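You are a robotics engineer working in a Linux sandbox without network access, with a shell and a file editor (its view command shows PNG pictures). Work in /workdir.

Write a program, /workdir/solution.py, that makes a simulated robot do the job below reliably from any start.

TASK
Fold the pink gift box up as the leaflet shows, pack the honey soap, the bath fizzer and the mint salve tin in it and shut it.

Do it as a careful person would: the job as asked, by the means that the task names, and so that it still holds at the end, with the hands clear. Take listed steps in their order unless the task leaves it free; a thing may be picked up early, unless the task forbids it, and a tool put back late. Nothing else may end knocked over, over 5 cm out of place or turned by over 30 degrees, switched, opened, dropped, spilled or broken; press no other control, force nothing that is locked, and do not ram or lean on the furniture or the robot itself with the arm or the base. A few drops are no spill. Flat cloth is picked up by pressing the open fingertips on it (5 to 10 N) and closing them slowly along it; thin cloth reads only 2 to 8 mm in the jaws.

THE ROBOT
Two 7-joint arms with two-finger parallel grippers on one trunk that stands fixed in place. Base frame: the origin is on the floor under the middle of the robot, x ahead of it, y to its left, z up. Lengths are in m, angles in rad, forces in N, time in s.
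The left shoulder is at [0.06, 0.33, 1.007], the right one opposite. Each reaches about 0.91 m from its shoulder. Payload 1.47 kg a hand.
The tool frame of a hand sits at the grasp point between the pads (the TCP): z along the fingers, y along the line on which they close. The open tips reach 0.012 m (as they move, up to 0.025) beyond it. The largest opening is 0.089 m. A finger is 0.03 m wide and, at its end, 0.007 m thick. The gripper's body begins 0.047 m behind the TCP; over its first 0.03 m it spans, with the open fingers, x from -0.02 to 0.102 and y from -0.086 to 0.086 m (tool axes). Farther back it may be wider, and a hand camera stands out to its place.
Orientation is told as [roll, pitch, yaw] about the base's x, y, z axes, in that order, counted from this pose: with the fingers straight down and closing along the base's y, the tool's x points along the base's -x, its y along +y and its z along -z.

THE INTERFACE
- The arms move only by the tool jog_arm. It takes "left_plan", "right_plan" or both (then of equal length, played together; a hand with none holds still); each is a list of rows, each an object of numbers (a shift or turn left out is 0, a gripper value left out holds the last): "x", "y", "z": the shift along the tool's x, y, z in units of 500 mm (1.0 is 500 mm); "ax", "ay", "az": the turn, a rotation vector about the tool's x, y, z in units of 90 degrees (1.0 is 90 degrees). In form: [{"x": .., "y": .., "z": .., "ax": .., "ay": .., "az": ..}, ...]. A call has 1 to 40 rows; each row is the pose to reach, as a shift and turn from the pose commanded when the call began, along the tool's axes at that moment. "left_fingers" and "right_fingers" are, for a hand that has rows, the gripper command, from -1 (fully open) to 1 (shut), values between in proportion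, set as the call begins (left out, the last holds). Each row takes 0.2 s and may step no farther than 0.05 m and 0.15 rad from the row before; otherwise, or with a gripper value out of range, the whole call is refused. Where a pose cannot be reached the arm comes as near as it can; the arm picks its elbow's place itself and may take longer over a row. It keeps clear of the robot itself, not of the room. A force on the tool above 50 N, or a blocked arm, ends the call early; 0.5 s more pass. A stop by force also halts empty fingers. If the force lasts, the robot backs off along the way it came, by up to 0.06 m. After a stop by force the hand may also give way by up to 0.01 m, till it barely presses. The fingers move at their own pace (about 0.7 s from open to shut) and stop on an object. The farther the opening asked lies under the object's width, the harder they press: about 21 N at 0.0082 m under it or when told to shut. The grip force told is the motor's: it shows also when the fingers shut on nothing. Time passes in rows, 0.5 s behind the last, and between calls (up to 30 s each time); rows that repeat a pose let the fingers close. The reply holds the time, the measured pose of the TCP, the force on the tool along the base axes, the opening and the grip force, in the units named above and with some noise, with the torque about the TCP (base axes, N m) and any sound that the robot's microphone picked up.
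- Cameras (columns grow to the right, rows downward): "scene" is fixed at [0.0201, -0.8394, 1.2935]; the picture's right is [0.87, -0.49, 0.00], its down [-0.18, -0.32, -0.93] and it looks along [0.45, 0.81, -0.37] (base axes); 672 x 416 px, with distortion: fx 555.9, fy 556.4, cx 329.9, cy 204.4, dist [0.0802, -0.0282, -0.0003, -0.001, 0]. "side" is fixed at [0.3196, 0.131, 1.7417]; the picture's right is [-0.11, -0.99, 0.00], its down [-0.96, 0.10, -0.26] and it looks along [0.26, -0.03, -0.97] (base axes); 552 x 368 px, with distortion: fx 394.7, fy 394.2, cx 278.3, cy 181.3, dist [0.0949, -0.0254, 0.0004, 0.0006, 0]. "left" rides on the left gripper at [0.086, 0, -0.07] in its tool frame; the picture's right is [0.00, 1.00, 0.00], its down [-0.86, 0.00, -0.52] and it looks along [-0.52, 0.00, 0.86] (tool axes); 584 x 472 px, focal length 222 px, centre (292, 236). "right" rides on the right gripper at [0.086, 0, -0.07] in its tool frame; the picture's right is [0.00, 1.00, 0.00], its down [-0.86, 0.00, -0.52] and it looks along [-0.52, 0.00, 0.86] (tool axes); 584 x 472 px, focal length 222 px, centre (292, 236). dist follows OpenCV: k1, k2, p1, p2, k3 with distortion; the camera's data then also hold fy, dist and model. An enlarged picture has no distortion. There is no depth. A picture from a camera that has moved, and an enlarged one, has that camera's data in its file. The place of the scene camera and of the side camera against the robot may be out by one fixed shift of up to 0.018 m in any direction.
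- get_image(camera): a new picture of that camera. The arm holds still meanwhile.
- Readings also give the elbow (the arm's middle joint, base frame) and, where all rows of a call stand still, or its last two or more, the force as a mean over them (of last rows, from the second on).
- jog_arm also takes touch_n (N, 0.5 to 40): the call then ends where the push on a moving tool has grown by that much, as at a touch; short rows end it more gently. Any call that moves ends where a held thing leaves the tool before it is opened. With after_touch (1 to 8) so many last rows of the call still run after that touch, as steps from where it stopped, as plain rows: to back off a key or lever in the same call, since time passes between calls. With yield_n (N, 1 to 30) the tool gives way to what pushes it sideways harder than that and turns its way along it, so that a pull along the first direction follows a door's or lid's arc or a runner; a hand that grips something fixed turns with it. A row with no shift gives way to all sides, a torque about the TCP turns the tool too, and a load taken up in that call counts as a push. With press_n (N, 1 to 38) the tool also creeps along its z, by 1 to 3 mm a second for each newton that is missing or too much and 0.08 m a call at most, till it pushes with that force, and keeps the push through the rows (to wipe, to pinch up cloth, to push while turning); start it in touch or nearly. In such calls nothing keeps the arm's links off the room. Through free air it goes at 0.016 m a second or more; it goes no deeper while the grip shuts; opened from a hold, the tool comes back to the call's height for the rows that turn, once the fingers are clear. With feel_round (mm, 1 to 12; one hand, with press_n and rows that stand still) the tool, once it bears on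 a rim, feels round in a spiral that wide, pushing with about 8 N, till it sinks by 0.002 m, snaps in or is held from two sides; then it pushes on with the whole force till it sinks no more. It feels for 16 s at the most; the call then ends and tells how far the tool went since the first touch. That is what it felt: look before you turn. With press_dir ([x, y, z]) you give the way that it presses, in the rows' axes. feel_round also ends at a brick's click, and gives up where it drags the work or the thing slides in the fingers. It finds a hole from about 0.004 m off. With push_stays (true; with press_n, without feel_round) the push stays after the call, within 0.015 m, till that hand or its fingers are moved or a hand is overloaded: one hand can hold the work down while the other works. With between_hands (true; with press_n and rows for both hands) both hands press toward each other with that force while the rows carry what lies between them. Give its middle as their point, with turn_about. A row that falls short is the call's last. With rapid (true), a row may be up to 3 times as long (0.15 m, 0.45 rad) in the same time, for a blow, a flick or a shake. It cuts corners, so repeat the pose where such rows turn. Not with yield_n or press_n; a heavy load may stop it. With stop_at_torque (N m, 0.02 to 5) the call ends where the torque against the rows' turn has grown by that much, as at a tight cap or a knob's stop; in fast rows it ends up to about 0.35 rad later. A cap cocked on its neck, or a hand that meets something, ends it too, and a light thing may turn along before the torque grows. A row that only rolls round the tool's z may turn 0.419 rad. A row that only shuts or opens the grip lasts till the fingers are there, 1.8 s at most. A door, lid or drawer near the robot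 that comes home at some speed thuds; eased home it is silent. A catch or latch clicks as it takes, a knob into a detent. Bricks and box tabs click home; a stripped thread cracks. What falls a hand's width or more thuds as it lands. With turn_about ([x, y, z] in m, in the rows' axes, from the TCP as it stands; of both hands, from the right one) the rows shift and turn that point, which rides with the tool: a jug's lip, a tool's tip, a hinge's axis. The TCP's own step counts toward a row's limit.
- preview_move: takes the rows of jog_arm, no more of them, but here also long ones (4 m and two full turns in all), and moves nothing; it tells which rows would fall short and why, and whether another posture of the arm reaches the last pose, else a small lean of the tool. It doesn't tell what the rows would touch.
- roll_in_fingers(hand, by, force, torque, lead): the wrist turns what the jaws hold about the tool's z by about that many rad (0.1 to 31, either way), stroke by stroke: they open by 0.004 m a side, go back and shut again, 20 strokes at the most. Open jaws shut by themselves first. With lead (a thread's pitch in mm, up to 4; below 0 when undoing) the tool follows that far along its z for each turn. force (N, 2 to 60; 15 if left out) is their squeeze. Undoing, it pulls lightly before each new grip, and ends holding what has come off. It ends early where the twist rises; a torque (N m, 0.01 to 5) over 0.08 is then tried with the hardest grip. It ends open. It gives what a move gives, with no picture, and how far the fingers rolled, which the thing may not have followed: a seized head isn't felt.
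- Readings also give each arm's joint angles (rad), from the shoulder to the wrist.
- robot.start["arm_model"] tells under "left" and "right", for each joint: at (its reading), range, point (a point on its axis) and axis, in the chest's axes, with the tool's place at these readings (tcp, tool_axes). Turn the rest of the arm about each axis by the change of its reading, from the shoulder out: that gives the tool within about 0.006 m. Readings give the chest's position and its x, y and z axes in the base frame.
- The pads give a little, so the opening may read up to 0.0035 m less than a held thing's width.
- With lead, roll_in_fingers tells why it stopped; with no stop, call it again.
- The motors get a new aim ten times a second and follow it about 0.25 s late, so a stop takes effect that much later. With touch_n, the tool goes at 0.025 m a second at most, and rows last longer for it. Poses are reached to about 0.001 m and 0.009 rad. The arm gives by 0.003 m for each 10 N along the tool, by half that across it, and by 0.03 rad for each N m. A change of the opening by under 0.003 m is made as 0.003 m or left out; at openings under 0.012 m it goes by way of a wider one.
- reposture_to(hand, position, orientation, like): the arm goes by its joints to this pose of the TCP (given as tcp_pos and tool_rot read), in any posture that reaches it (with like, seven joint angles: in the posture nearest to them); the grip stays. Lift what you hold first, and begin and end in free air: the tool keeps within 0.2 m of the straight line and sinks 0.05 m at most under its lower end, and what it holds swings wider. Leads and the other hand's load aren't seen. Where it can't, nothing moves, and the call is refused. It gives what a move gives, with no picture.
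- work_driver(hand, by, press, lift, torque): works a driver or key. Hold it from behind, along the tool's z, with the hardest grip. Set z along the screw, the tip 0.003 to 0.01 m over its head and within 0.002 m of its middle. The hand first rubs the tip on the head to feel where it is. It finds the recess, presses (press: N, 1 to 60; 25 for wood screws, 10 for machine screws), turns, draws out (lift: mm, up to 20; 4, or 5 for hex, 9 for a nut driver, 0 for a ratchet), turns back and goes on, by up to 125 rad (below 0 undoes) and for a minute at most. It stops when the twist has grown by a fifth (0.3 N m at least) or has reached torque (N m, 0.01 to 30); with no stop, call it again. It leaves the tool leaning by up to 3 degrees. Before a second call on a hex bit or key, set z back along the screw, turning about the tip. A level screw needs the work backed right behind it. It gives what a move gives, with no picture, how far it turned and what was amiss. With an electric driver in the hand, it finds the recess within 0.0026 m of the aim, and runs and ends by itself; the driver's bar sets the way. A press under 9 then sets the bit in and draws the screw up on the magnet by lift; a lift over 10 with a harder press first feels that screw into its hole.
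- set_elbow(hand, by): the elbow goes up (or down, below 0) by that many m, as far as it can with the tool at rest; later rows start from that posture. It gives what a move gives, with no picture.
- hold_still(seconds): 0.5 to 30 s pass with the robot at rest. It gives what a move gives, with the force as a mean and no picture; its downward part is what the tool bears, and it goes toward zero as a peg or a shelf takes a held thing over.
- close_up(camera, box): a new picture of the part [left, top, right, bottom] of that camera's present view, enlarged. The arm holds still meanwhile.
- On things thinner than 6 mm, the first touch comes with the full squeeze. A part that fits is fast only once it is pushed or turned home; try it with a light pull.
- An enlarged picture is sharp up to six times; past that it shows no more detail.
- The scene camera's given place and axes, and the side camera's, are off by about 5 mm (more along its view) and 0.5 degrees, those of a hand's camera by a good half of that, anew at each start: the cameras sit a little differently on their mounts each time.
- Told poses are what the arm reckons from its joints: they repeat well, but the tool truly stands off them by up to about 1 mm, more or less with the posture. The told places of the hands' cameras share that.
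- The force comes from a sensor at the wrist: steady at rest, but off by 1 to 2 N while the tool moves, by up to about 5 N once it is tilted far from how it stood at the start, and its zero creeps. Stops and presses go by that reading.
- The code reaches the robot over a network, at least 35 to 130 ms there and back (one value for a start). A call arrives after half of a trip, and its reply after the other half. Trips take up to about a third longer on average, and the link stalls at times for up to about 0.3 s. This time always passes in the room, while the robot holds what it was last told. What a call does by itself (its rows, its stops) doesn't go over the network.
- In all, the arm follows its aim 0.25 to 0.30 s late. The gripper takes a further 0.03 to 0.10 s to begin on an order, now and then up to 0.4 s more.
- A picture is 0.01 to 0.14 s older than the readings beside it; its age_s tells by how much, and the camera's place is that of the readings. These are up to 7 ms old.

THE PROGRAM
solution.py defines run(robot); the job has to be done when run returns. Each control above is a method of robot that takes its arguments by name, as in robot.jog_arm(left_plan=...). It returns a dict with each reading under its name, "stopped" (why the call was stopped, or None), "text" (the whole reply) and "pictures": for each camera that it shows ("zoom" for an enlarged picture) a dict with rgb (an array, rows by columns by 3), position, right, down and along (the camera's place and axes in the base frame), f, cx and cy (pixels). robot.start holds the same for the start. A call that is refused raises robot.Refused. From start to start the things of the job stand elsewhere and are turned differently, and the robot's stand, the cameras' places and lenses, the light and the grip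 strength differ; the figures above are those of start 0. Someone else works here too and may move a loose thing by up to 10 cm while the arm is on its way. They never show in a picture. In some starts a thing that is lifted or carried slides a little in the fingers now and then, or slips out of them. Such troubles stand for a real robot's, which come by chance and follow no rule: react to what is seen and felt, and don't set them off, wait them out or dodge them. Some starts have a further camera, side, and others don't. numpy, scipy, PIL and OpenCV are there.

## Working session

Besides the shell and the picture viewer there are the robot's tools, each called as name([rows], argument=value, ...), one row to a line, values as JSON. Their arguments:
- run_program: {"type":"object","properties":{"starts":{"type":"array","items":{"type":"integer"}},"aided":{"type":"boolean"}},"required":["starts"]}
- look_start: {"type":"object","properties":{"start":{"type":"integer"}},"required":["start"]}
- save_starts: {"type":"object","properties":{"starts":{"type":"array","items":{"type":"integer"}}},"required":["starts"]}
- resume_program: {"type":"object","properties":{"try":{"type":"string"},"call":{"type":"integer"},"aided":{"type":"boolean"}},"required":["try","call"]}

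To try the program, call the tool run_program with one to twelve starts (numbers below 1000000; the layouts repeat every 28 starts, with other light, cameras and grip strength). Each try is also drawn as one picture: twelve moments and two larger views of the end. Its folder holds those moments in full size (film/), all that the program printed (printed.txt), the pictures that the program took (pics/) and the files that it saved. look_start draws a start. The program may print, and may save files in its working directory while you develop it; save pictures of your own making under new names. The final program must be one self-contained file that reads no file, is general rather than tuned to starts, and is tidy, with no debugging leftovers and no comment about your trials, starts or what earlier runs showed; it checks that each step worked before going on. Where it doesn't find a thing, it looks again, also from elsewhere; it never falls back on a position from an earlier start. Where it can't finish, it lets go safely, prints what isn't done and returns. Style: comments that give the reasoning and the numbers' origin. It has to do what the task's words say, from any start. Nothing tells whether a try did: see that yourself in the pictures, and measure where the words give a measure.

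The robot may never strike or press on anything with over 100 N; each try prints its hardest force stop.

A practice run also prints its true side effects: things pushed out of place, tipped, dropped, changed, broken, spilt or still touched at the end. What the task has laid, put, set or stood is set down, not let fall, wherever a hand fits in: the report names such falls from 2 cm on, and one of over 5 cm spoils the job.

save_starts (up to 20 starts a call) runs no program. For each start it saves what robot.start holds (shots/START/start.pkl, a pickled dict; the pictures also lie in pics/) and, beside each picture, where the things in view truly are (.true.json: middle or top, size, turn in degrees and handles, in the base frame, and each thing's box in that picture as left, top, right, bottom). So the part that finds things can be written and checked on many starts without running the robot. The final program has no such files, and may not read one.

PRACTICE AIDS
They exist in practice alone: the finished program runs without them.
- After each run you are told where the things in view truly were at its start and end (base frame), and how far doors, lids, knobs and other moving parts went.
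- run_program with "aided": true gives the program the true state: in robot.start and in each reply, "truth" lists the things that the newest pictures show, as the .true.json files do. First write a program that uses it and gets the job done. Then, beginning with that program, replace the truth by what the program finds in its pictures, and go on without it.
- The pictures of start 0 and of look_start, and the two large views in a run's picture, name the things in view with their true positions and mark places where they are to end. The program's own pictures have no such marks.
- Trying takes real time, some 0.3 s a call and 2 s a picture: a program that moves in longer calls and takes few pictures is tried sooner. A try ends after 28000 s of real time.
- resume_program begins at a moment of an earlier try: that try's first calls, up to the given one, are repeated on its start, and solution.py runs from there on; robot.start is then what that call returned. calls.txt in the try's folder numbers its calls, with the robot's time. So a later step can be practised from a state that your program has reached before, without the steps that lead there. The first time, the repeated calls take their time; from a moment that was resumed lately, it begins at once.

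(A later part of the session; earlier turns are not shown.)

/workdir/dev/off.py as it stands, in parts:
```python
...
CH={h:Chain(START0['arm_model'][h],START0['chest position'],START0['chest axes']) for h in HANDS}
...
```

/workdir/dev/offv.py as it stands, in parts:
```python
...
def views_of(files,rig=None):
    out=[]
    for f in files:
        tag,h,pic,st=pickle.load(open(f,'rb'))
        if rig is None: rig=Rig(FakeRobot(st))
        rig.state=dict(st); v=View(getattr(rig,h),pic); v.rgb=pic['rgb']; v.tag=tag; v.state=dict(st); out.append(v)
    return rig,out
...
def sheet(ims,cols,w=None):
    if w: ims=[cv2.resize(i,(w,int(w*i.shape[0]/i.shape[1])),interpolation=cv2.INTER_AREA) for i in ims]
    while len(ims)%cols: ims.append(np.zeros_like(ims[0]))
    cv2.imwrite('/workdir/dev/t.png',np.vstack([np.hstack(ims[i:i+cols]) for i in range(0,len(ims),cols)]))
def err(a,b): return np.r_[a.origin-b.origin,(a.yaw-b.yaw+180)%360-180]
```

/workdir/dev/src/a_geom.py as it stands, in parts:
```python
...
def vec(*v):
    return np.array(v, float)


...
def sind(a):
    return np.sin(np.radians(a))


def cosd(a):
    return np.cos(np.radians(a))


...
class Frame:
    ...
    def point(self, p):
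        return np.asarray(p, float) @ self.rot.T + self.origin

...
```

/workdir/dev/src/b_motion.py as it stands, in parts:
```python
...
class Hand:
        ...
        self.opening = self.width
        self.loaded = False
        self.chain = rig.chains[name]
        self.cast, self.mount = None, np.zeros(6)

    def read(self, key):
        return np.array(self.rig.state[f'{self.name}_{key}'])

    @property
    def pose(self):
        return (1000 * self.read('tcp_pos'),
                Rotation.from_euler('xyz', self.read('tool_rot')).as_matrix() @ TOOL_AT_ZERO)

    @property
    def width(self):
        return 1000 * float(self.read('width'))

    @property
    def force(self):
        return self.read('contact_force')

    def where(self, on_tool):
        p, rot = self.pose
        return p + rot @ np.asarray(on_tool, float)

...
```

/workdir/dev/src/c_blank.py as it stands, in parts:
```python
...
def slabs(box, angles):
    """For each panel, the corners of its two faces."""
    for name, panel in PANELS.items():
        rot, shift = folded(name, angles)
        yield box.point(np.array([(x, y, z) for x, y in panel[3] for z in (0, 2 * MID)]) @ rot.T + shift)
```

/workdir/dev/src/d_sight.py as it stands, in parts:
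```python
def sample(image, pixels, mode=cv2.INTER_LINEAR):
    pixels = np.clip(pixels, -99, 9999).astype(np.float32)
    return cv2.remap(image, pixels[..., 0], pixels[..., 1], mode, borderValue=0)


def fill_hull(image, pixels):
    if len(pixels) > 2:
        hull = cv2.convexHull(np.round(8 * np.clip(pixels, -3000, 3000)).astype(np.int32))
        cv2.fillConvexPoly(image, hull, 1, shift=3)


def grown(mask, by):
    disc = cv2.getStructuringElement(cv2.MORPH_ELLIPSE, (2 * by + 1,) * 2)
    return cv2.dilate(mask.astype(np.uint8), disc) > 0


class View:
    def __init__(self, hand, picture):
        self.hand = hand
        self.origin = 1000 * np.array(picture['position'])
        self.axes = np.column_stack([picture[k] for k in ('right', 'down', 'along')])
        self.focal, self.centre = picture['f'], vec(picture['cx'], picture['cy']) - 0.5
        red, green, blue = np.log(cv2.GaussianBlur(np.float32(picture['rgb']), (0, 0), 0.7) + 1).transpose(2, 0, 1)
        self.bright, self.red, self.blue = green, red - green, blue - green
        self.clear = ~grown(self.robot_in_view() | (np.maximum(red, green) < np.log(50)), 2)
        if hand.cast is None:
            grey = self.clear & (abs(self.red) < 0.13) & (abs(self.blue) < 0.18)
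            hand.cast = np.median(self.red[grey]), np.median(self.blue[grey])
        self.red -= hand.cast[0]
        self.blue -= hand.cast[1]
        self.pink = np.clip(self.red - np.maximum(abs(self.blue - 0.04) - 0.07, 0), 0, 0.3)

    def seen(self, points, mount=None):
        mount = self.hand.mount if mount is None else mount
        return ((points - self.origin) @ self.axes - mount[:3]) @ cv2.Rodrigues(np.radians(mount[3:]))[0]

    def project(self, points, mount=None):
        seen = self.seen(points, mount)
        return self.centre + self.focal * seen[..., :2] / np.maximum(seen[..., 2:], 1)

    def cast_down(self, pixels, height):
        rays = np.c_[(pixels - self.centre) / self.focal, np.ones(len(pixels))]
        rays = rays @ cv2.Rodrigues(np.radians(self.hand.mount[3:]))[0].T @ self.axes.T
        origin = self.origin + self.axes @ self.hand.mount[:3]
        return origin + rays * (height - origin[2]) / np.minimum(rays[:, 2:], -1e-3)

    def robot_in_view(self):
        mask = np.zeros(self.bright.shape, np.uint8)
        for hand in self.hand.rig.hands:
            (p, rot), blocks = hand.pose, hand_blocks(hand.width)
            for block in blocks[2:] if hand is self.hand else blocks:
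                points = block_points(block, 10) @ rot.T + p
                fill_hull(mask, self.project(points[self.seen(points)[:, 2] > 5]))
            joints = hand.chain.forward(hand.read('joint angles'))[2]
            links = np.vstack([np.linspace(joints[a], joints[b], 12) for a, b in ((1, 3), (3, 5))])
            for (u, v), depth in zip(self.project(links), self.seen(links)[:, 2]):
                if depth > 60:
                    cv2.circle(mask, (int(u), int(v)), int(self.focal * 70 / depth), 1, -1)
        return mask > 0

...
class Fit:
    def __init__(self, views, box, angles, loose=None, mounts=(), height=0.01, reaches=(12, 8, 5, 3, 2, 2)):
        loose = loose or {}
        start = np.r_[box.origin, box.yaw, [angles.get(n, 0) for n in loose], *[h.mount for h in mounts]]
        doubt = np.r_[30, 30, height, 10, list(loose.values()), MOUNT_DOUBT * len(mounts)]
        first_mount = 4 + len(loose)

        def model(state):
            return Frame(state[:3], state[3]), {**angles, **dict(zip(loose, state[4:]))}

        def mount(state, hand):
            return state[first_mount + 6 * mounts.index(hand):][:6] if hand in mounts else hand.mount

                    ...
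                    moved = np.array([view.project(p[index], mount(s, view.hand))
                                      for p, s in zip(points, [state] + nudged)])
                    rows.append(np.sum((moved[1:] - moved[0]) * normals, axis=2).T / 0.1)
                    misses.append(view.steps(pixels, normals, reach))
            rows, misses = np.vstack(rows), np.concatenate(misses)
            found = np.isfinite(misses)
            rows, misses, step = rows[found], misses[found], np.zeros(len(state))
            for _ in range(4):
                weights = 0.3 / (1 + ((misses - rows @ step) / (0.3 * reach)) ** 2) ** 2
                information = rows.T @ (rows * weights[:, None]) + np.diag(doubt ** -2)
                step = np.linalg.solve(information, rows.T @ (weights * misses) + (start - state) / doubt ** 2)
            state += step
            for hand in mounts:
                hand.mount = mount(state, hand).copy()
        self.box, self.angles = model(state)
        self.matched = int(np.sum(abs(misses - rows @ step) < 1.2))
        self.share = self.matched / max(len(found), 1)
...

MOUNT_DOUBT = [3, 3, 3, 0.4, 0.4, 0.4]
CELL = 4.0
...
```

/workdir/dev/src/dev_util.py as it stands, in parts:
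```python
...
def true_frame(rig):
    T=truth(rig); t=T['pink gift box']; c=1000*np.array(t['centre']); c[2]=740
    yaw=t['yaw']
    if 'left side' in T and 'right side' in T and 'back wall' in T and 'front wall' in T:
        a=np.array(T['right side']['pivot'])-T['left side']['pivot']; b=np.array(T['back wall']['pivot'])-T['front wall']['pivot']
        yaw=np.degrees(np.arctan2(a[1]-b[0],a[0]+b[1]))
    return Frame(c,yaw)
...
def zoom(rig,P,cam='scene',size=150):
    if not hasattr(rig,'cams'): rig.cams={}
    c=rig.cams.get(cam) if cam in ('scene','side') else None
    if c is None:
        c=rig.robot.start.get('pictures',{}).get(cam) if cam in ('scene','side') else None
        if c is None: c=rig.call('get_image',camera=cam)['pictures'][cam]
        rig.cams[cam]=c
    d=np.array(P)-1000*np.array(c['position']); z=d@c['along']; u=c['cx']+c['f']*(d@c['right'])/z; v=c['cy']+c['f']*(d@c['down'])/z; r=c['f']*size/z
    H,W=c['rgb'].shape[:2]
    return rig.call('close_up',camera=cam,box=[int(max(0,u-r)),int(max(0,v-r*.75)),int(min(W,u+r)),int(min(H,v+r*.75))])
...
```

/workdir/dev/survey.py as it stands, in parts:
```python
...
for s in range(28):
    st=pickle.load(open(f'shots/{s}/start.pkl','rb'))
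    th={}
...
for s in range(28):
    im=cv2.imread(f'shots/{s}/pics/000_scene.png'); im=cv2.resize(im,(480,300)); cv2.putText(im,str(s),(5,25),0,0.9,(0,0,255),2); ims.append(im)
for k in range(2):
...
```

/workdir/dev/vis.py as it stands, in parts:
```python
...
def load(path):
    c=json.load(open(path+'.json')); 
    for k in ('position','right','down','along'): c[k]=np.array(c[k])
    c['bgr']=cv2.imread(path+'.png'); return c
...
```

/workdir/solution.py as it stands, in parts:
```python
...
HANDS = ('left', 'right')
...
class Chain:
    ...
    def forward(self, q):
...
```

View /workdir/dev/t.png

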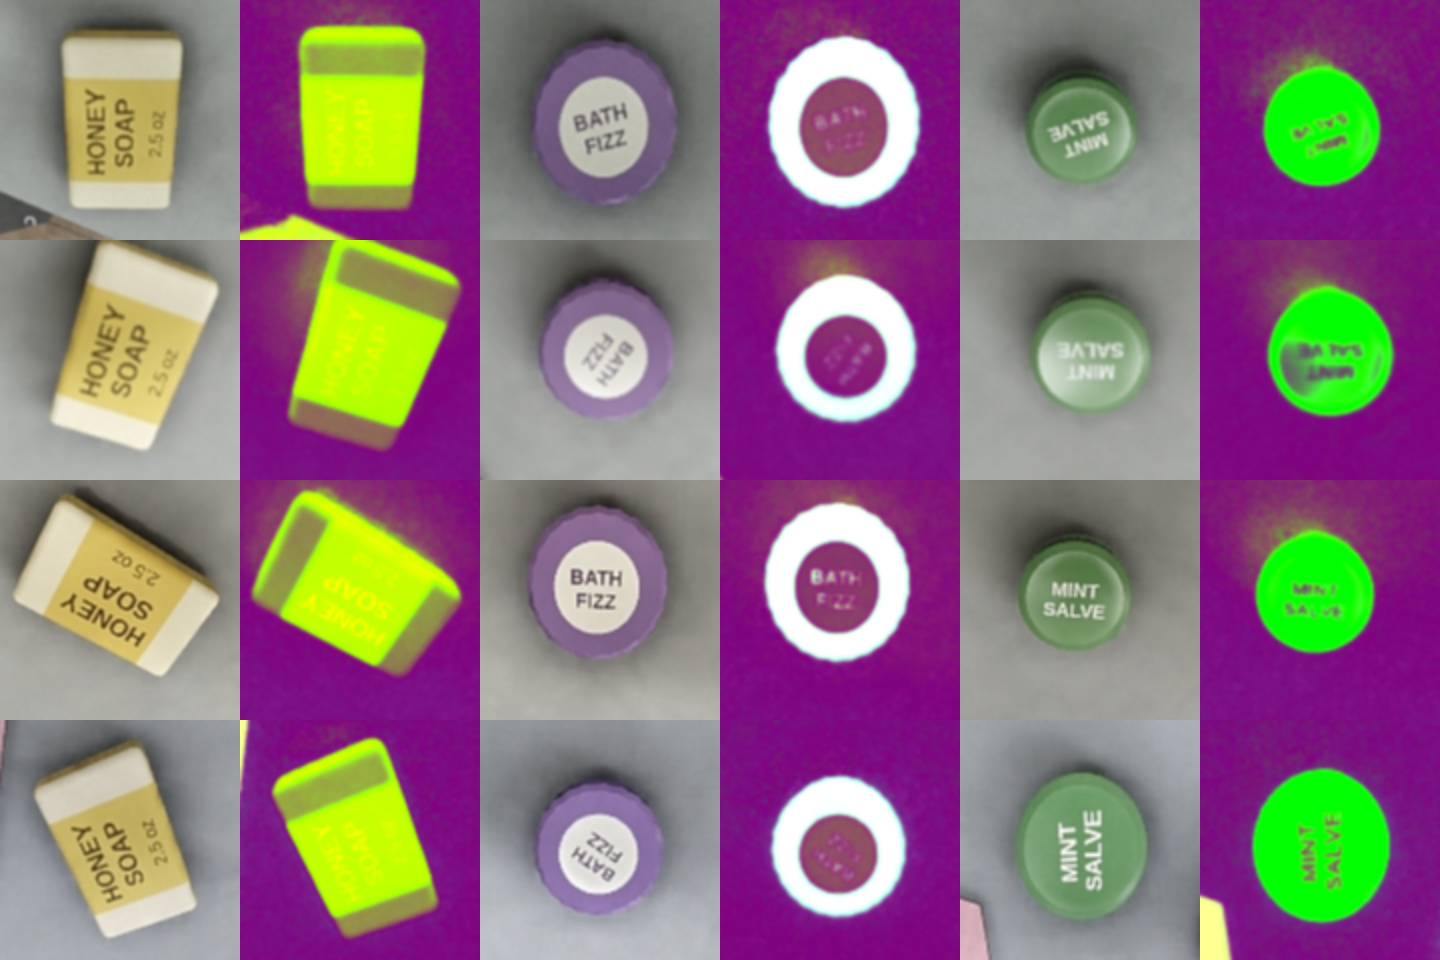

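```bash
cd /workdir; python3 - <<'E'
p='dev/src/d_sight.py'; s=open(p).read()
s=s.replace('''        if hand.cast is None:
            grey = self.clear & (abs(self.red) < 0.13) & (abs(self.blue) < 0.18)
            hand.cast = np.median(self.red[grey]), np.median(self.blue[grey])
''','''        if hand.cast is None:
            table = self.plain_patches(0.13, 0.18)[0]
            hand.cast = np.median(self.red[table]), np.median(self.blue[table])
''')
s=s.replace('''    def seen(self''','''    def plain_patches(self, red, blue):
        """The even, light grey regions of the picture, the one that takes up most of the view first."""
        plain = np.hypot(*np.gradient(cv2.GaussianBlur(self.bright, (0, 0), 1.0))) < 0.013
        plain &= self.clear & (abs(self.red) < red) & (abs(self.blue) < blue)
        count, labels = cv2.connectedComponents(cv2.morphologyEx(np.uint8(plain), cv2.MORPH_OPEN, np.ones((3, 3))))
        rays = self.rays(np.indices(labels.shape)[::-1].reshape(2, -1).T)
        steep = np.bincount(labels.ravel(), (rays[:, 2] / np.linalg.norm(rays, axis=1)) ** 8)[1:]
        return [labels == 1 + i for i in np.argsort(-steep)[:6]]

    def seen(self''',1)
a=s.index('    def cast_down'); b=s.index('    def robot_in_view')
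s=s[:a]+'''    def rays(self, pixels):
        rays = np.c_[(pixels - self.centre) / self.focal, np.ones(len(pixels))]
        return rays @ cv2.Rodrigues(np.radians(self.hand.mount[3:]))[0].T @ self.axes.T

    def cast(self, rays, height):
        """Where rays from the camera meet a level plane."""
        origin = self.origin + self.axes @ self.hand.mount[:3]
        return origin + rays * (height - origin[2]) / np.minimum(rays[:, 2:], -1e-3)

    def from_above(self, image, grid):
        return sample(np.float32(image), self.project(grid)) * (self.seen(grid)[..., 2] > 30)

'''+s[b:]
s=s[:s.index('MOUNT_DOUBT = [')]+'''MOUNT_DOUBT = [3, 3, 7, 0.3, 0.3, 0.3]


def match(views, masks, solids, near, yaws, radius, cell, size):
    """The frame within radius of near at which the solids' outlines best cover the masks, and that share."""
    half, span, height = int(size / cell), int(radius / cell), near.origin[2]
    x, y = np.meshgrid(*[cell * np.arange(-half - span, half + span + 1)] * 2)
    grid = near.origin + np.dstack([x, y, 0 * x])
    evidence = [v.from_above(v.clear * np.where(m, 1, -1), grid) for v, m in zip(views, masks)]
    best = -np.inf, near
    for yaw in yaws:
        score, area = 0, 1
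        for view, seen in zip(views, evidence):
            shadow = np.zeros((2 * half + 1,) * 2, np.uint8)
            for solid in solids(Frame(near.origin, yaw)):
                fill_hull(shadow, (view.cast(solid - view.origin, height) - near.origin)[:, :2] / cell + half)
            score += cv2.matchTemplate(seen, np.float32(shadow + 0.5 * (shadow - 1.0 * grown(shadow, 7))), cv2.TM_CCORR)
            area += shadow.sum()
        if score.max() > best[0]:
            row, column = np.unravel_index(score.argmax(), score.shape)
            best = score.max(), Frame(grid[row + half, column + half], yaw), score.max() / area
    return best[1:]


def search_box(views, angles, near, yaws, radius):
    return match(views, [v.pink > 0.11 for v in views], lambda f: slabs(f, angles), near, yaws, radius, 4.0, 400)[0]


class Good:
    """One of the things to pack: its size, colour, place in the box and where it was last seen."""

    def __init__(self, name, size, hue, berth):
        self.name, self.size, self.hue, self.berth = name, vec(*size), hue, berth
        self.round, self.frame = size[0] == size[1], None

    def solid(self, frame):
        angles = np.arange(0, 360, 15)
        ring = np.c_[cosd(angles), sind(angles)] if self.round else vec((1, 1), (1, -1), (-1, -1), (-1, 1))
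        return [frame.point([(*corner, z) for corner in ring * self.size[:2] / 2 for z in (0, self.size[2])])]

    def mask(self, view, strength):
        along = view.red * cosd(self.hue) + view.blue * sind(self.hue)
        across = view.blue * cosd(self.hue) - view.red * sind(self.hue)
        mask = np.uint8(view.clear & (along > strength) & (abs(across) < 0.025 + 0.2 * along))
        mask = cv2.morphologyEx(mask, cv2.MORPH_CLOSE, np.ones((3, 3)))
        blobs = cv2.findContours(mask, cv2.RETR_EXTERNAL, cv2.CHAIN_APPROX_SIMPLE)[0]
        return cv2.drawContours(mask, blobs, -1, 1, -1), blobs

    def find(self, views, height):
        best = 0.45, None
        for view in views:
            for blob in self.mask(view, 0.13)[1]:
                rim = view.cast(view.rays(cv2.convexHull(blob)[:, 0]), height + self.size[2] / 2)
                middle = vec(*(rim.min(0) + rim.max(0))[:2] / 2, height)
                if 900 < cv2.contourArea(np.float32(rim[:, :2])) < 7000 and np.linalg.norm(middle - view.origin) < 650:
                    frame, share = match([view], [self.mask(view, 0.055)[0]], self.solid, Frame(middle, 0),
                                         [0] if self.round else range(0, 180, 2), 20, 1.0, 75)
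                    share -= np.linalg.norm(middle - view.origin) / 4000
                    best = max(best, (share, frame), key=lambda b: b[0])
        self.share = best[0]
        return best[1]


def goods():
    return [Good('honey soap', (75, 46, 20), -76, (-38, 0)), Good('mint salve tin', (47, 47, 19), -127, (36, 30)),
            Good('bath fizzer', (50, 50, 20), 57, (36, -28))]
'''
open(p,'w').write(s)
E
cat > dev/o3.py <<'E'
exec(open('/workdir/dev/offv.py').read())
np.set_printoptions(precision=1)
def tf(st,nm):
    t=[x for x in st['truth'] if x['name']==nm][0]; return Frame((*(1000*np.array(t['centre'][:2])),740),t['yaw'])
def ge(g,f,T):
    if f is None: return 'none'
    e=err(f,T); return f"{e[0]:.0f},{e[1]:.0f}"+('' if g.round else f",{(e[3]+90)%180-90:.0f}d")+f"({g.share:.2f})"
for s in (7,22,13,6):
    rig,V=views_of(sorted(glob.glob(f'runs/042_start{s}/v*.pkl'))); T=true_frame(rig)
    t=time.time(); b=search_box(V[:4],{},Frame((600,150,740),0),range(-180,180,5),400); print(s,err(b,T),round(time.time()-t,1),np.round(100*np.array([rig.left.cast,rig.right.cast])).tolist())
    Fit([V[k] for k in (0,2,7,8,9)],b,{},mounts=[rig.right])
    for g in goods():
        G=tf(V[0].state,g.name); t=time.time()
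        print('  ',g.name[:5],*[ge(g,g.find([v],740),G) for v in V[:7]],round(time.time()-t,1))
E
python3 dev/o3.py
```

```text
7 [-2.  3.  0. -1.] 1.7 [[3.0, -5.0], [-3.0, -2.0]]
   honey 2,-0,1d(1.02) none -2,4,-1d(1.02) none -1,-0,-1d(1.11) -2,-1,1d(0.97) -1,-0,-1d(1.01) 0.8
   mint  1,-2(1.09) none -2,4(1.06) none none -2,-1(0.91) -2,-1(1.11) 0.0
   bath  1,-2(1.07) none -2,2(1.01) none none -3,-2(1.18) none 0.0
22 [1.  1.  0.  1.2] 1.4 [[-0.0, -4.0], [-1.0, -2.0]]
   honey 2,2,2d(0.92) none 1,-8,2d(0.85) none 5,-3,0d(1.07) none -0,-5,0d(1.03) 0.6
   mint  5,-1(0.93) none 4,-9(1.07) none none 3,-11(0.94) 3,-3(1.13) 0.0
   bath  6,6(1.04) none 4,-3(0.99) none none 3,0(1.12) none 0.0
13 [ 5.  -1.   0.   0.6] 1.5 [[5.0, -7.0], [0.0, -4.0]]
   honey -1,3,1d(0.91) none 2,-6,1d(0.95) 3,7,-5d(0.84) 4,6,-1d(1.04) none 7,2,1d(0.92) 1.0
   mint  -1,4(1.09) none 3,-3(1.08) none 3,6(0.88) 5,4(0.94) 4,3(1.14) 0.0
   bath  -1,4(1.08) none 3,-5(1.04) none none 6,3(1.18) none 0.0
6 [-3.   2.   0.   1.4] 1.3 [[-1.0, 4.0], [-2.0, 3.0]]
   honey -3,-3,0d(1.05) none -2,0,0d(1.02) none -1,-1,0d(1.09) -2,0,0d(0.99) -0,1,0d(0.99) 0.6
   mint  -2,-4(1.08) none -2,1(1.05) none none -3,-2(1.14) -3,-2(1.22) 0.0
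   bath  -4,-3(1.04) none -3,1(1.05) none none -2,-1(1.19) -3,1(1.04) 0.0
```

```bash
cd /workdir; sed -i 's|weights = 0.3 / (1|weights = 0.04 / (1|; s|reaches=(12, 8, 5, 3, 2, 2)|reaches=(16, 12, 8, 5, 3, 3)|' dev/src/d_sight.py; cat > dev/o4.py <<'E'
exec(open('/workdir/dev/o3.py').read().split('for s in (7')[0])
np.set_printoptions(precision=2)
for s in (7,22,13,6):
    rig,V=views_of(sorted(glob.glob(f'runs/042_start{s}/v*.pkl'))); T=true_frame(rig)
    b=Frame(T.origin+(3,-3,0),T.yaw+1)
    for h,ks in ((rig.right,(7,8,9)),(rig.left,(10,11,12))):
        F=Fit([V[k] for k in ks],b,{},mounts=[h]); print(s,h.name[0],err(F.box,T)[[0,1,3]],round(F.share,2),h.mount,*[err(Fit([V[k]],b,{}).box,T)[[0,1,3]].round(1) for k in ks])
    print('    ',*[ge(g,g.find([V[k]],740),tf(V[0].state,g.name)) for g,k in zip(goods(),(4,6,5))])
E
python3 dev/o4.py
```

```text
7 r [-0.09 -0.09 -0.21] 0.93 [-1.29 -1.39 -1.37 -0.03 -0.12 -0.05] [-0.1  0.  -0.2] [-0.1 -0.2 -0.2] [-0.  -0.3 -0.4]
7 l [-0.33  1.31 -0.12] 0.93 [-0.92  2.23  0.3   0.02 -0.08 -0.03] [-0.4  1.1 -0.1] [-0.2  1.3 -0.2] [-0.3  1.4 -0.1]
     -0,-0,-1d(1.11) -3,-1(1.11) -2,-2(1.18)
22 r [ 1.47 -1.56  0.26] 0.92 [-1.29  0.99 10.05 -0.04 -0.07 -0.02] [ 1.4 -1.5  0.4] [ 1.6 -1.7  0.2] [ 1.4 -1.4  0.2]
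22 l [2.56 0.37 0.36] 0.88 [ 0.38  0.25  7.34 -0.03  0.04  0.02] [2.5 0.2 0.4] [2.5 0.6 0.4] [ 3.  -0.   0.3]
     6,-3,0d(1.07) 3,-4(1.13) 4,-1(1.12)
13 r [ 1.91 -0.56 -0.24] 0.91 [ 1.71  2.69  1.86  0.02  0.04 -0.  ] [ 1.9 -0.6 -0.2] [ 2.1 -0.7 -0.2] [ 1.7 -0.4 -0.3]
13 l [2.31 0.31 0.15] 0.97 [-0.43 -0.18 -0.78 -0.03 -0.09 -0.04] [2.4 0.2 0.2] [2.2 0.2 0.1] [2.3 0.3 0.1]
     4,6,-1d(1.05) 3,3(1.14) 5,3(1.19)
6 r [-0.74 -0.78  0.34] 0.96 [ 0.69 -1.56 -2.24  0.04  0.09  0.04] [-0.7 -0.6  0.3] [-1.5 -0.9  0.5] [-0.7 -0.6  0.3]
6 l [-1.63  0.51  0.33] 0.88 [ 1.2  -0.57 -1.02 -0.01  0.1   0.04] [-1.5  0.7  0.3] [-0.8 -0.   0.2] [-1.7  0.6  0.3]
     -1,-1,0d(1.09) -3,-2(1.22) -2,-1(1.19)
```

```bash
cd /workdir; python3 - <<'E'
p='dev/src/d_sight.py'; s=open(p).read()
s=s.replace('''    def cast(self, rays, height):
        """Where rays from the camera meet a level plane."""
        origin = self.origin + self.axes @ self.hand.mount[:3]
        return origin + rays * (height - origin[2]) / np.minimum(rays[:, 2:], -1e-3)
''','''    @property
    def eye(self):
        return self.origin + self.axes @ self.hand.mount[:3]

    def cast(self, rays, height):
        """Where rays from the camera meet a level plane."""
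        return self.eye + rays * (height - self.eye[2]) / np.minimum(rays[:, 2:], -1e-3)
''').replace("view.cast(solid - view.origin, height)","view.cast(solid - view.eye, height)")
open(p,'w').write(s)
E
python3 dev/o4.py | grep '^  '
cat > dev/o5.py <<'E'
exec(open('/workdir/dev/offv.py').read())
import dev.vis as vis
ims=[]
for s in range(28):
    st=pickle.load(open(f'shots/{s}/start.pkl','rb'))
    x,y=np.meshgrid(np.arange(1000,200,-4.),np.arange(800,-500,-4.),indexing='ij'); g=np.dstack([x,y,0*x+740])
    c=vis.load(f'shots/{s}/pics/000_side') if 'side' in st['pictures'] else vis.load(f'shots/{s}/pics/000_scene')
    im=sample(c['bgr'],vis.project(c,g/1000)-.5).copy()
    for X_ in range(300,1000,100): cv2.line(im,(0,(1000-X_)//4),(12,(1000-X_)//4),(0,0,255),1); cv2.putText(im,str(X_//100),(13,(1000-X_)//4+4),0,.35,(0,0,255),1)
    cv2.line(im,(200,190),(200,200),(0,0,255),1); cv2.putText(im,str(s),(290,15),0,.5,(255,0,0),2); ims.append(im)
sheet(ims,5)
E
PYTHONPATH=/workdir python3 dev/o5.py
```

```text
     1,2,-1d(1.11) -1,1(1.10) -1,0(1.18)
     2,-1,0d(1.06) -0,-2(1.18) 1,0(1.15)
     2,2,-1d(1.04) 1,0(1.14) 2,0(1.19)
     2,-1,0d(1.10) 0,-2(1.21) -0,-1(1.18)Traceback (most recent call last):
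  File "/workdir/dev/o5.py", line 1, in <module>
    exec(open('/workdir/dev/offv.py').read())
    ~~~~^^^^^^^^^^^^^^^^^^^^^^^^^^^^^^^^^^^^^
  File "<string>", line 1, in <module>
  File "<string>", line 3, in <module>
  File "<string>", line 3, in <module>
ModuleNotFoundError: No module named 'cv2'
```

View /workdir/dev/t.png

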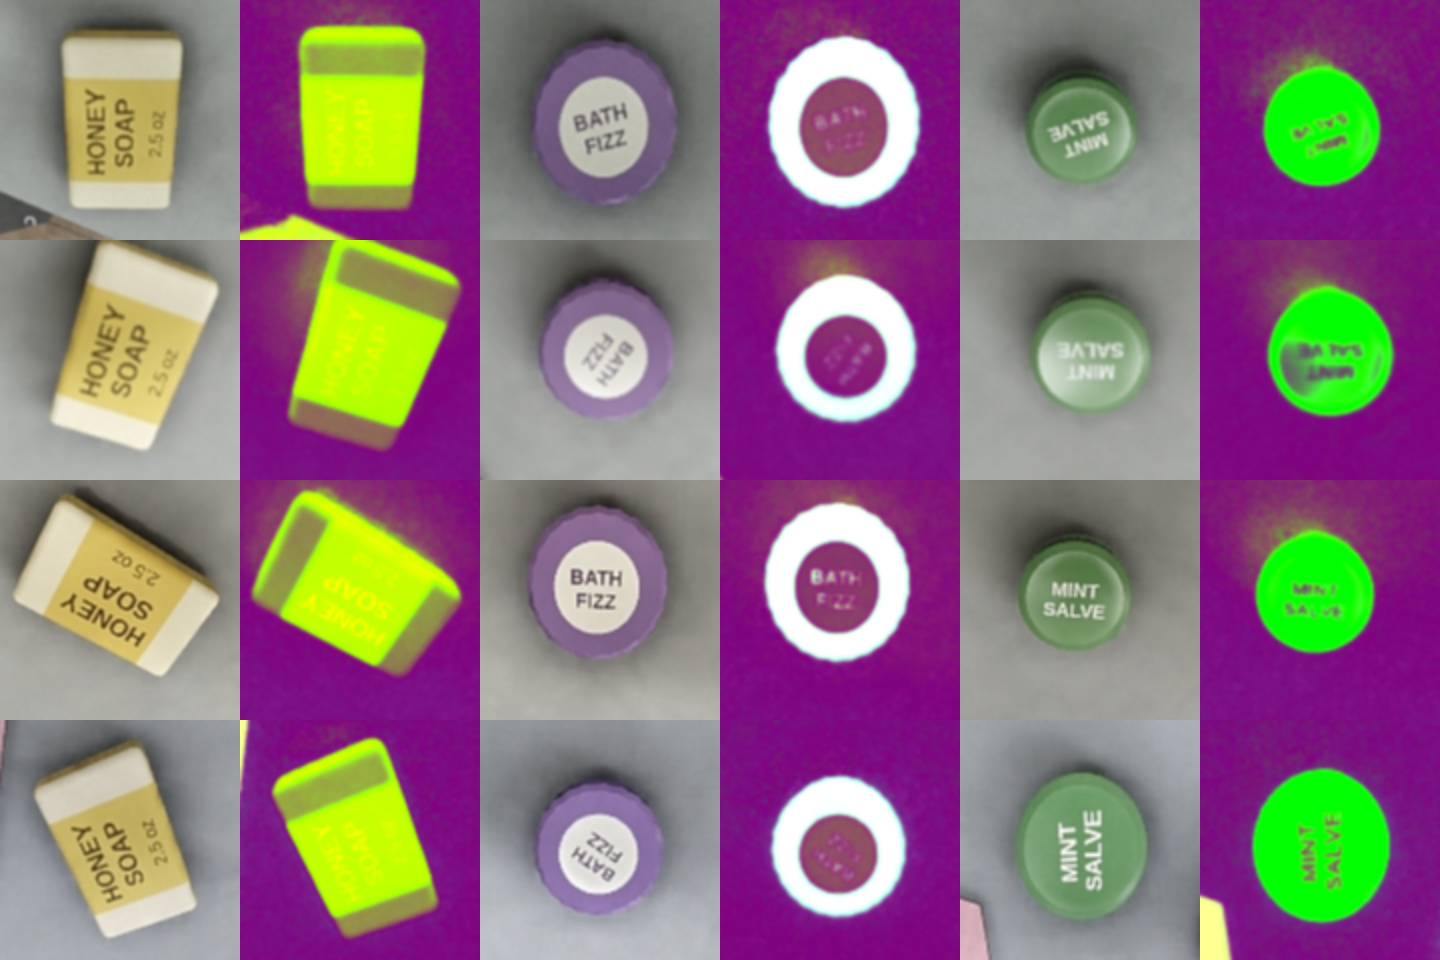

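```bash
cd /workdir; sed -i 's/import dev.vis as vis/import vis/' dev/o5.py; python3 dev/o5.py && echo ok
```

```text
ok
```

View /workdir/dev/t.png

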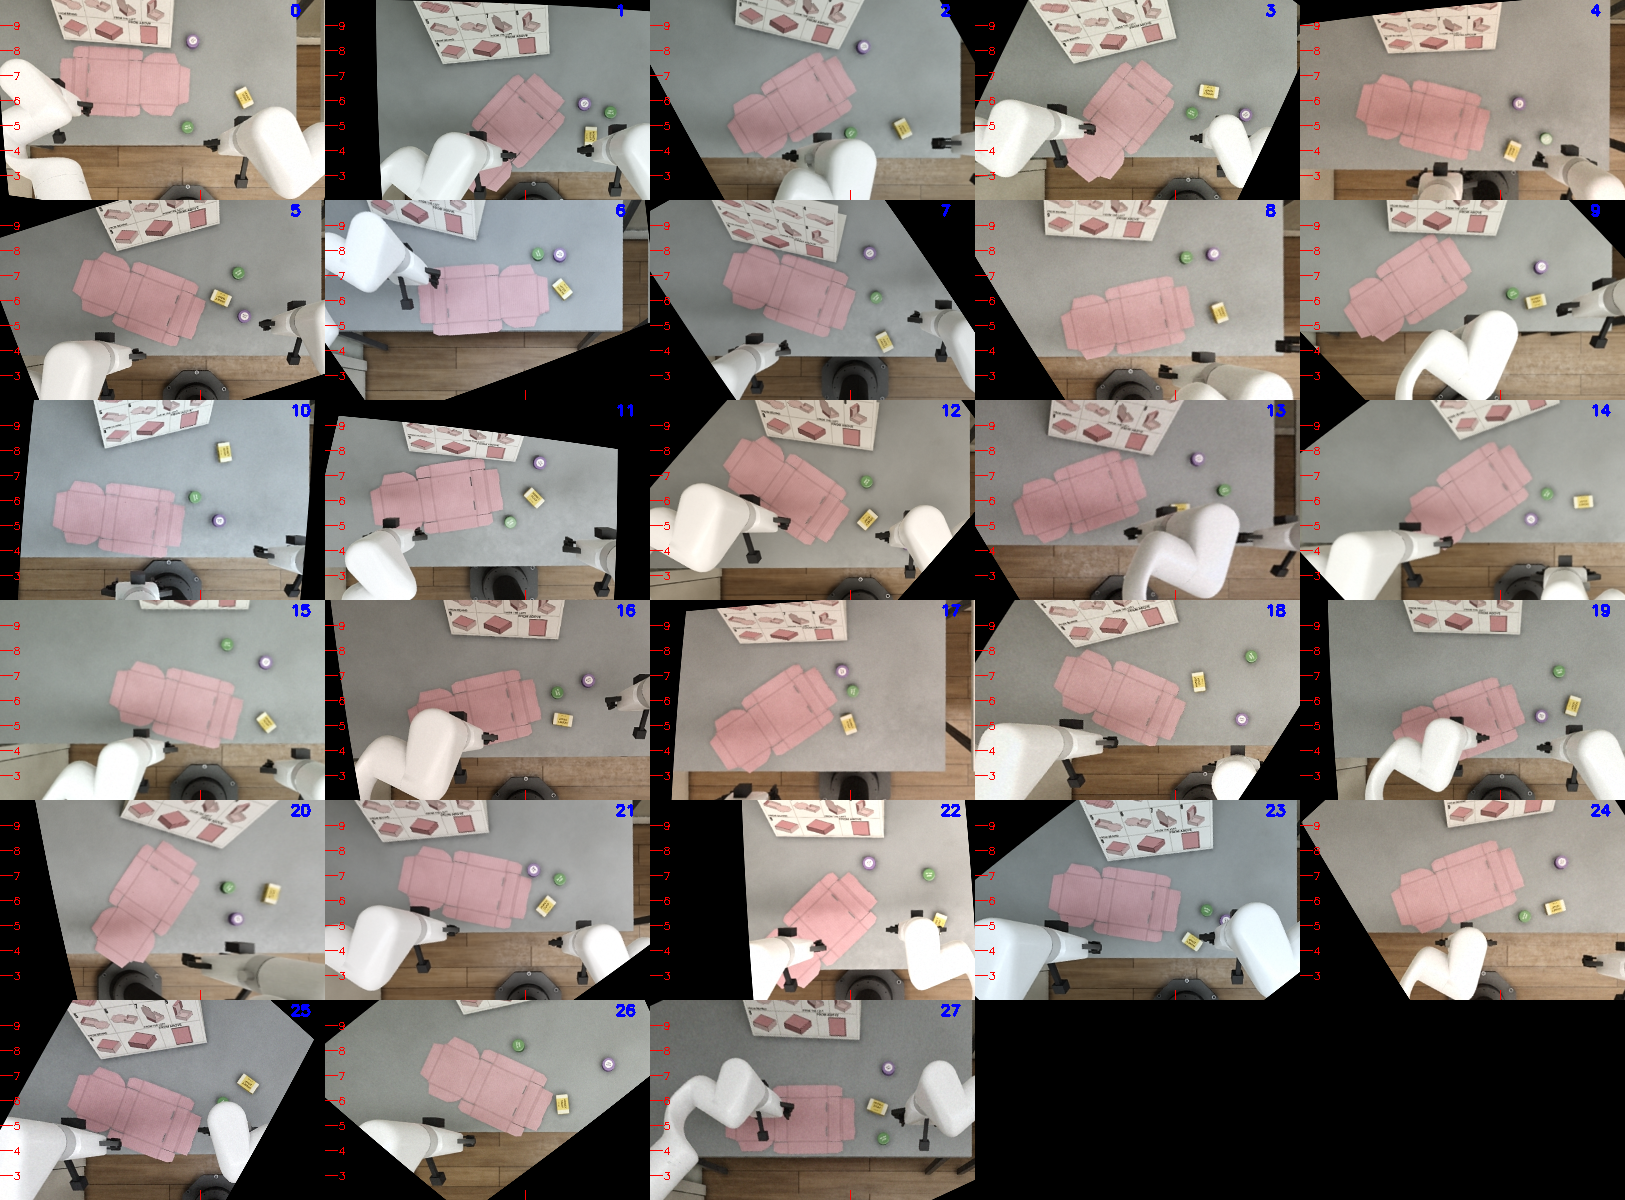

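```bash
cd /workdir
for r in 033 034 035 036 040; do echo "--- $r"; sed -n '/^def run/,$p' runs/${r}_*/solution.py; done; grep -h -E '^(upright|roll|shut|press|rim|lifted|set|arc|in |free|open)' runs/035_*/printed.txt runs/034_*/printed.txt | cut -c1-170 | head -40
python3 - <<'E'
exec(open('/workdir/dev/off.py').read())
for h in HANDS:
    p,r,P,A=CH[h].forward(CH[h].REST); print(h,np.round(P),np.round((P[5]-p)@r),np.round(CH[h].low,2),np.round(CH[h].high,2))
E
```

```text
--- 033
def run(robot):
    rig=Rig(robot); L,R=rig.left,rig.right; J=Folder(rig)
    J.hold_base(L,1,20,offset=100)
    for s in (1,-1): J.fold_ear(R,s,-1,146)
    R.repose(J.box.pose((0,-160,140),tool(-Z,X)))
    L.let_up(15); J.locate(); J.hold_base(L,1,34,offset=40)
    J.raise_front(R)
    try: J.roll_front(R)
    except Trouble as e: print(e)
    R.grip(40); rep(R,J.box,'open'); R.shift(80*Z); rep(R,J.box,'up'); zoom(rig,J.box.point((0,-70,40)),size=110)
--- 034
def run(robot):
    rig=Rig(robot); L,R=rig.left,rig.right; J=Folder(rig)
    try: J.roll_front(R)
    except Trouble as e: print(e)
    R.grip(40); rep(R,J.box,'open'); R.shift(80*Z); rep(R,J.box,'up'); zoom(rig,J.box.point((0,-70,40)),size=110)
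--- 035
def run(robot):
    rig=Rig(robot); L,R=rig.left,rig.right; J=Folder(rig)
    R.follow(J.astride((-78,70),0,0),opening=0); R.follow(J.astride((-78,56),0,0))
    for n in (5,10,18):
        R.press(n); rep(R,J.box,f'press {n}',(0,0,tip_reach(0)))
    print(rig.state['text'][:600])
    R.let_up(40); rep(R,J.box,'up')
    J.leave_base(L,1); rep(L,J.box,'L')
    zoom(rig,J.box.point((0,-70,30)),size=110)
    L.repose(J.box.pose((0,10,130),tool(-Z,Y))); rig.call('get_image',camera='left')
--- 036
def run(robot):
    rig=Rig(robot); L,R=rig.left,rig.right; J=Folder(rig)
    L.opening=89
    J.leave_base(L,1); J.locate()
    J.hold_rim(R)
    for s in (1,-1): J.back_ear(L,s)
    L.repose((vec(500,480,1000),tool(-Z,X)))
    J.raise_back(Frame((520,100,740),0))
    zoom(rig,J.box.point((0,100,80)),size=220)
    for s in (-1,1): J.fold_wing(s)
    J.fold_flap()
    zoom(rig,J.box.point((0,100,80)),size=220)
--- 040
def run(robot):
    rig=Rig(robot); L,R=rig.left,rig.right; J=Folder(rig); R.opening=0
    rep(L,J.box,'start')
    J.fold_wing(-1); J.fold_wing(1)
    J.fold_flap()
    R.grip(30); R.shift(60*Z); J.locate(); rep(R,J.box,'off')
    J.hold_rim(R,0)
    J.shut_lid()
press 5 r 1,-77,53 F-1,-2,4 w0.0 RS=90 LS=90 RFE=90 LFE=90 RBE=-11 LBE=-10 FW=90 WT=81 IW=98 box=[501, 153, 741],-1,0  heard: click, click
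press 10 r 1,-77,53 F-3,-3,10 w0.0  
press 18 r 1,-76,53 F-7,-6,18 w0.0 WT=86 IW=93 
upright r 0,-96,80 F0,-3,0 w49.9 RS=87 LS=87 RFE=88 LFE=88 RBE=-11 LBE=-10 FW=78 WT=45 IW=13 box=[501, 155, 741],0,0 
roll (-48, 75) r 0,-49,75 F0,-3,1 w50.4 LFE=89 FW=88 WT=47 IW=14 
roll (-38, 63) r -0,-38,63 F-0,-3,2 w53.3 RFE=92 LFE=92 FW=91 WT=59 IW=18 
roll (-35, 48) r 0,-35,48 F-1,-2,3 w50.4 RS=88 LS=88 WT=76 IW=20 
roll (-38, 32) r 0,-37,33 F1,-1,3 w45.5 RS=90 LS=90 WT=95 
roll (-46, 20) r -0,-46,21 F-1,1,2 w37.2 RFE=90 LFE=90 WT=98 IW=38 
roll (-52, 15) r -0,-52,16 F-1,1,3 w31.7 WT=97 IW=50 
roll (-58, 11) r 1,-58,14 F-1,-1,5 w23.9 FW=90 IW=61 
shut -63 g10.5 r 1,-60,14 F-1,-0,6 w23.1 IW=63 
shut -68 g16.9 r 0,-62,14 F-1,3,5 w21.3 WT=89 IW=73 
shut -73 g22.2 r 1,-65,14 F1,4,4 w19.2 FW=89 WT=84 IW=82 
shut -77 g19.0 r 0,-66,14 F1,8,3 w17.9 WT=80 IW=88 
shut -81 g22.1 r -0,-75,15 F1,8,5 w9.6 FW=90 WT=71 IW=109 box=[501, 153, 741],-1,0 
open r -1,-80,40 F0,-0,-0 w40.3 WT=77 IW=102 
left [[  60.  330. 1007.]
 [  60.  330. 1007.]
 [  88.  321. 1299.]
 [ 138.  306. 1294.]
 [ 473.  202. 1291.]
 [ 473.  202. 1291.]
 [ 540.  181. 1190.]] [ -76.   -0. -247.] [-3.  -2.  -3.  -0.1 -3.  -1.7 -3. ] [3.  2.1 3.  3.2 3.  3.1 3. ]
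right [[  60. -330. 1007.]
 [  60. -330. 1007.]
 [  88. -321. 1299.]
 [ 138. -306. 1293.]
 [ 473. -202. 1291.]
 [ 473. -202. 1291.]
 [ 541. -182. 1190.]] [ -76.   -0. -247.] [-3.  -2.  -3.  -0.1 -3.  -1.7 -3. ] [3.  2.1 3.  3.2 3.  3.1 3. ]
```

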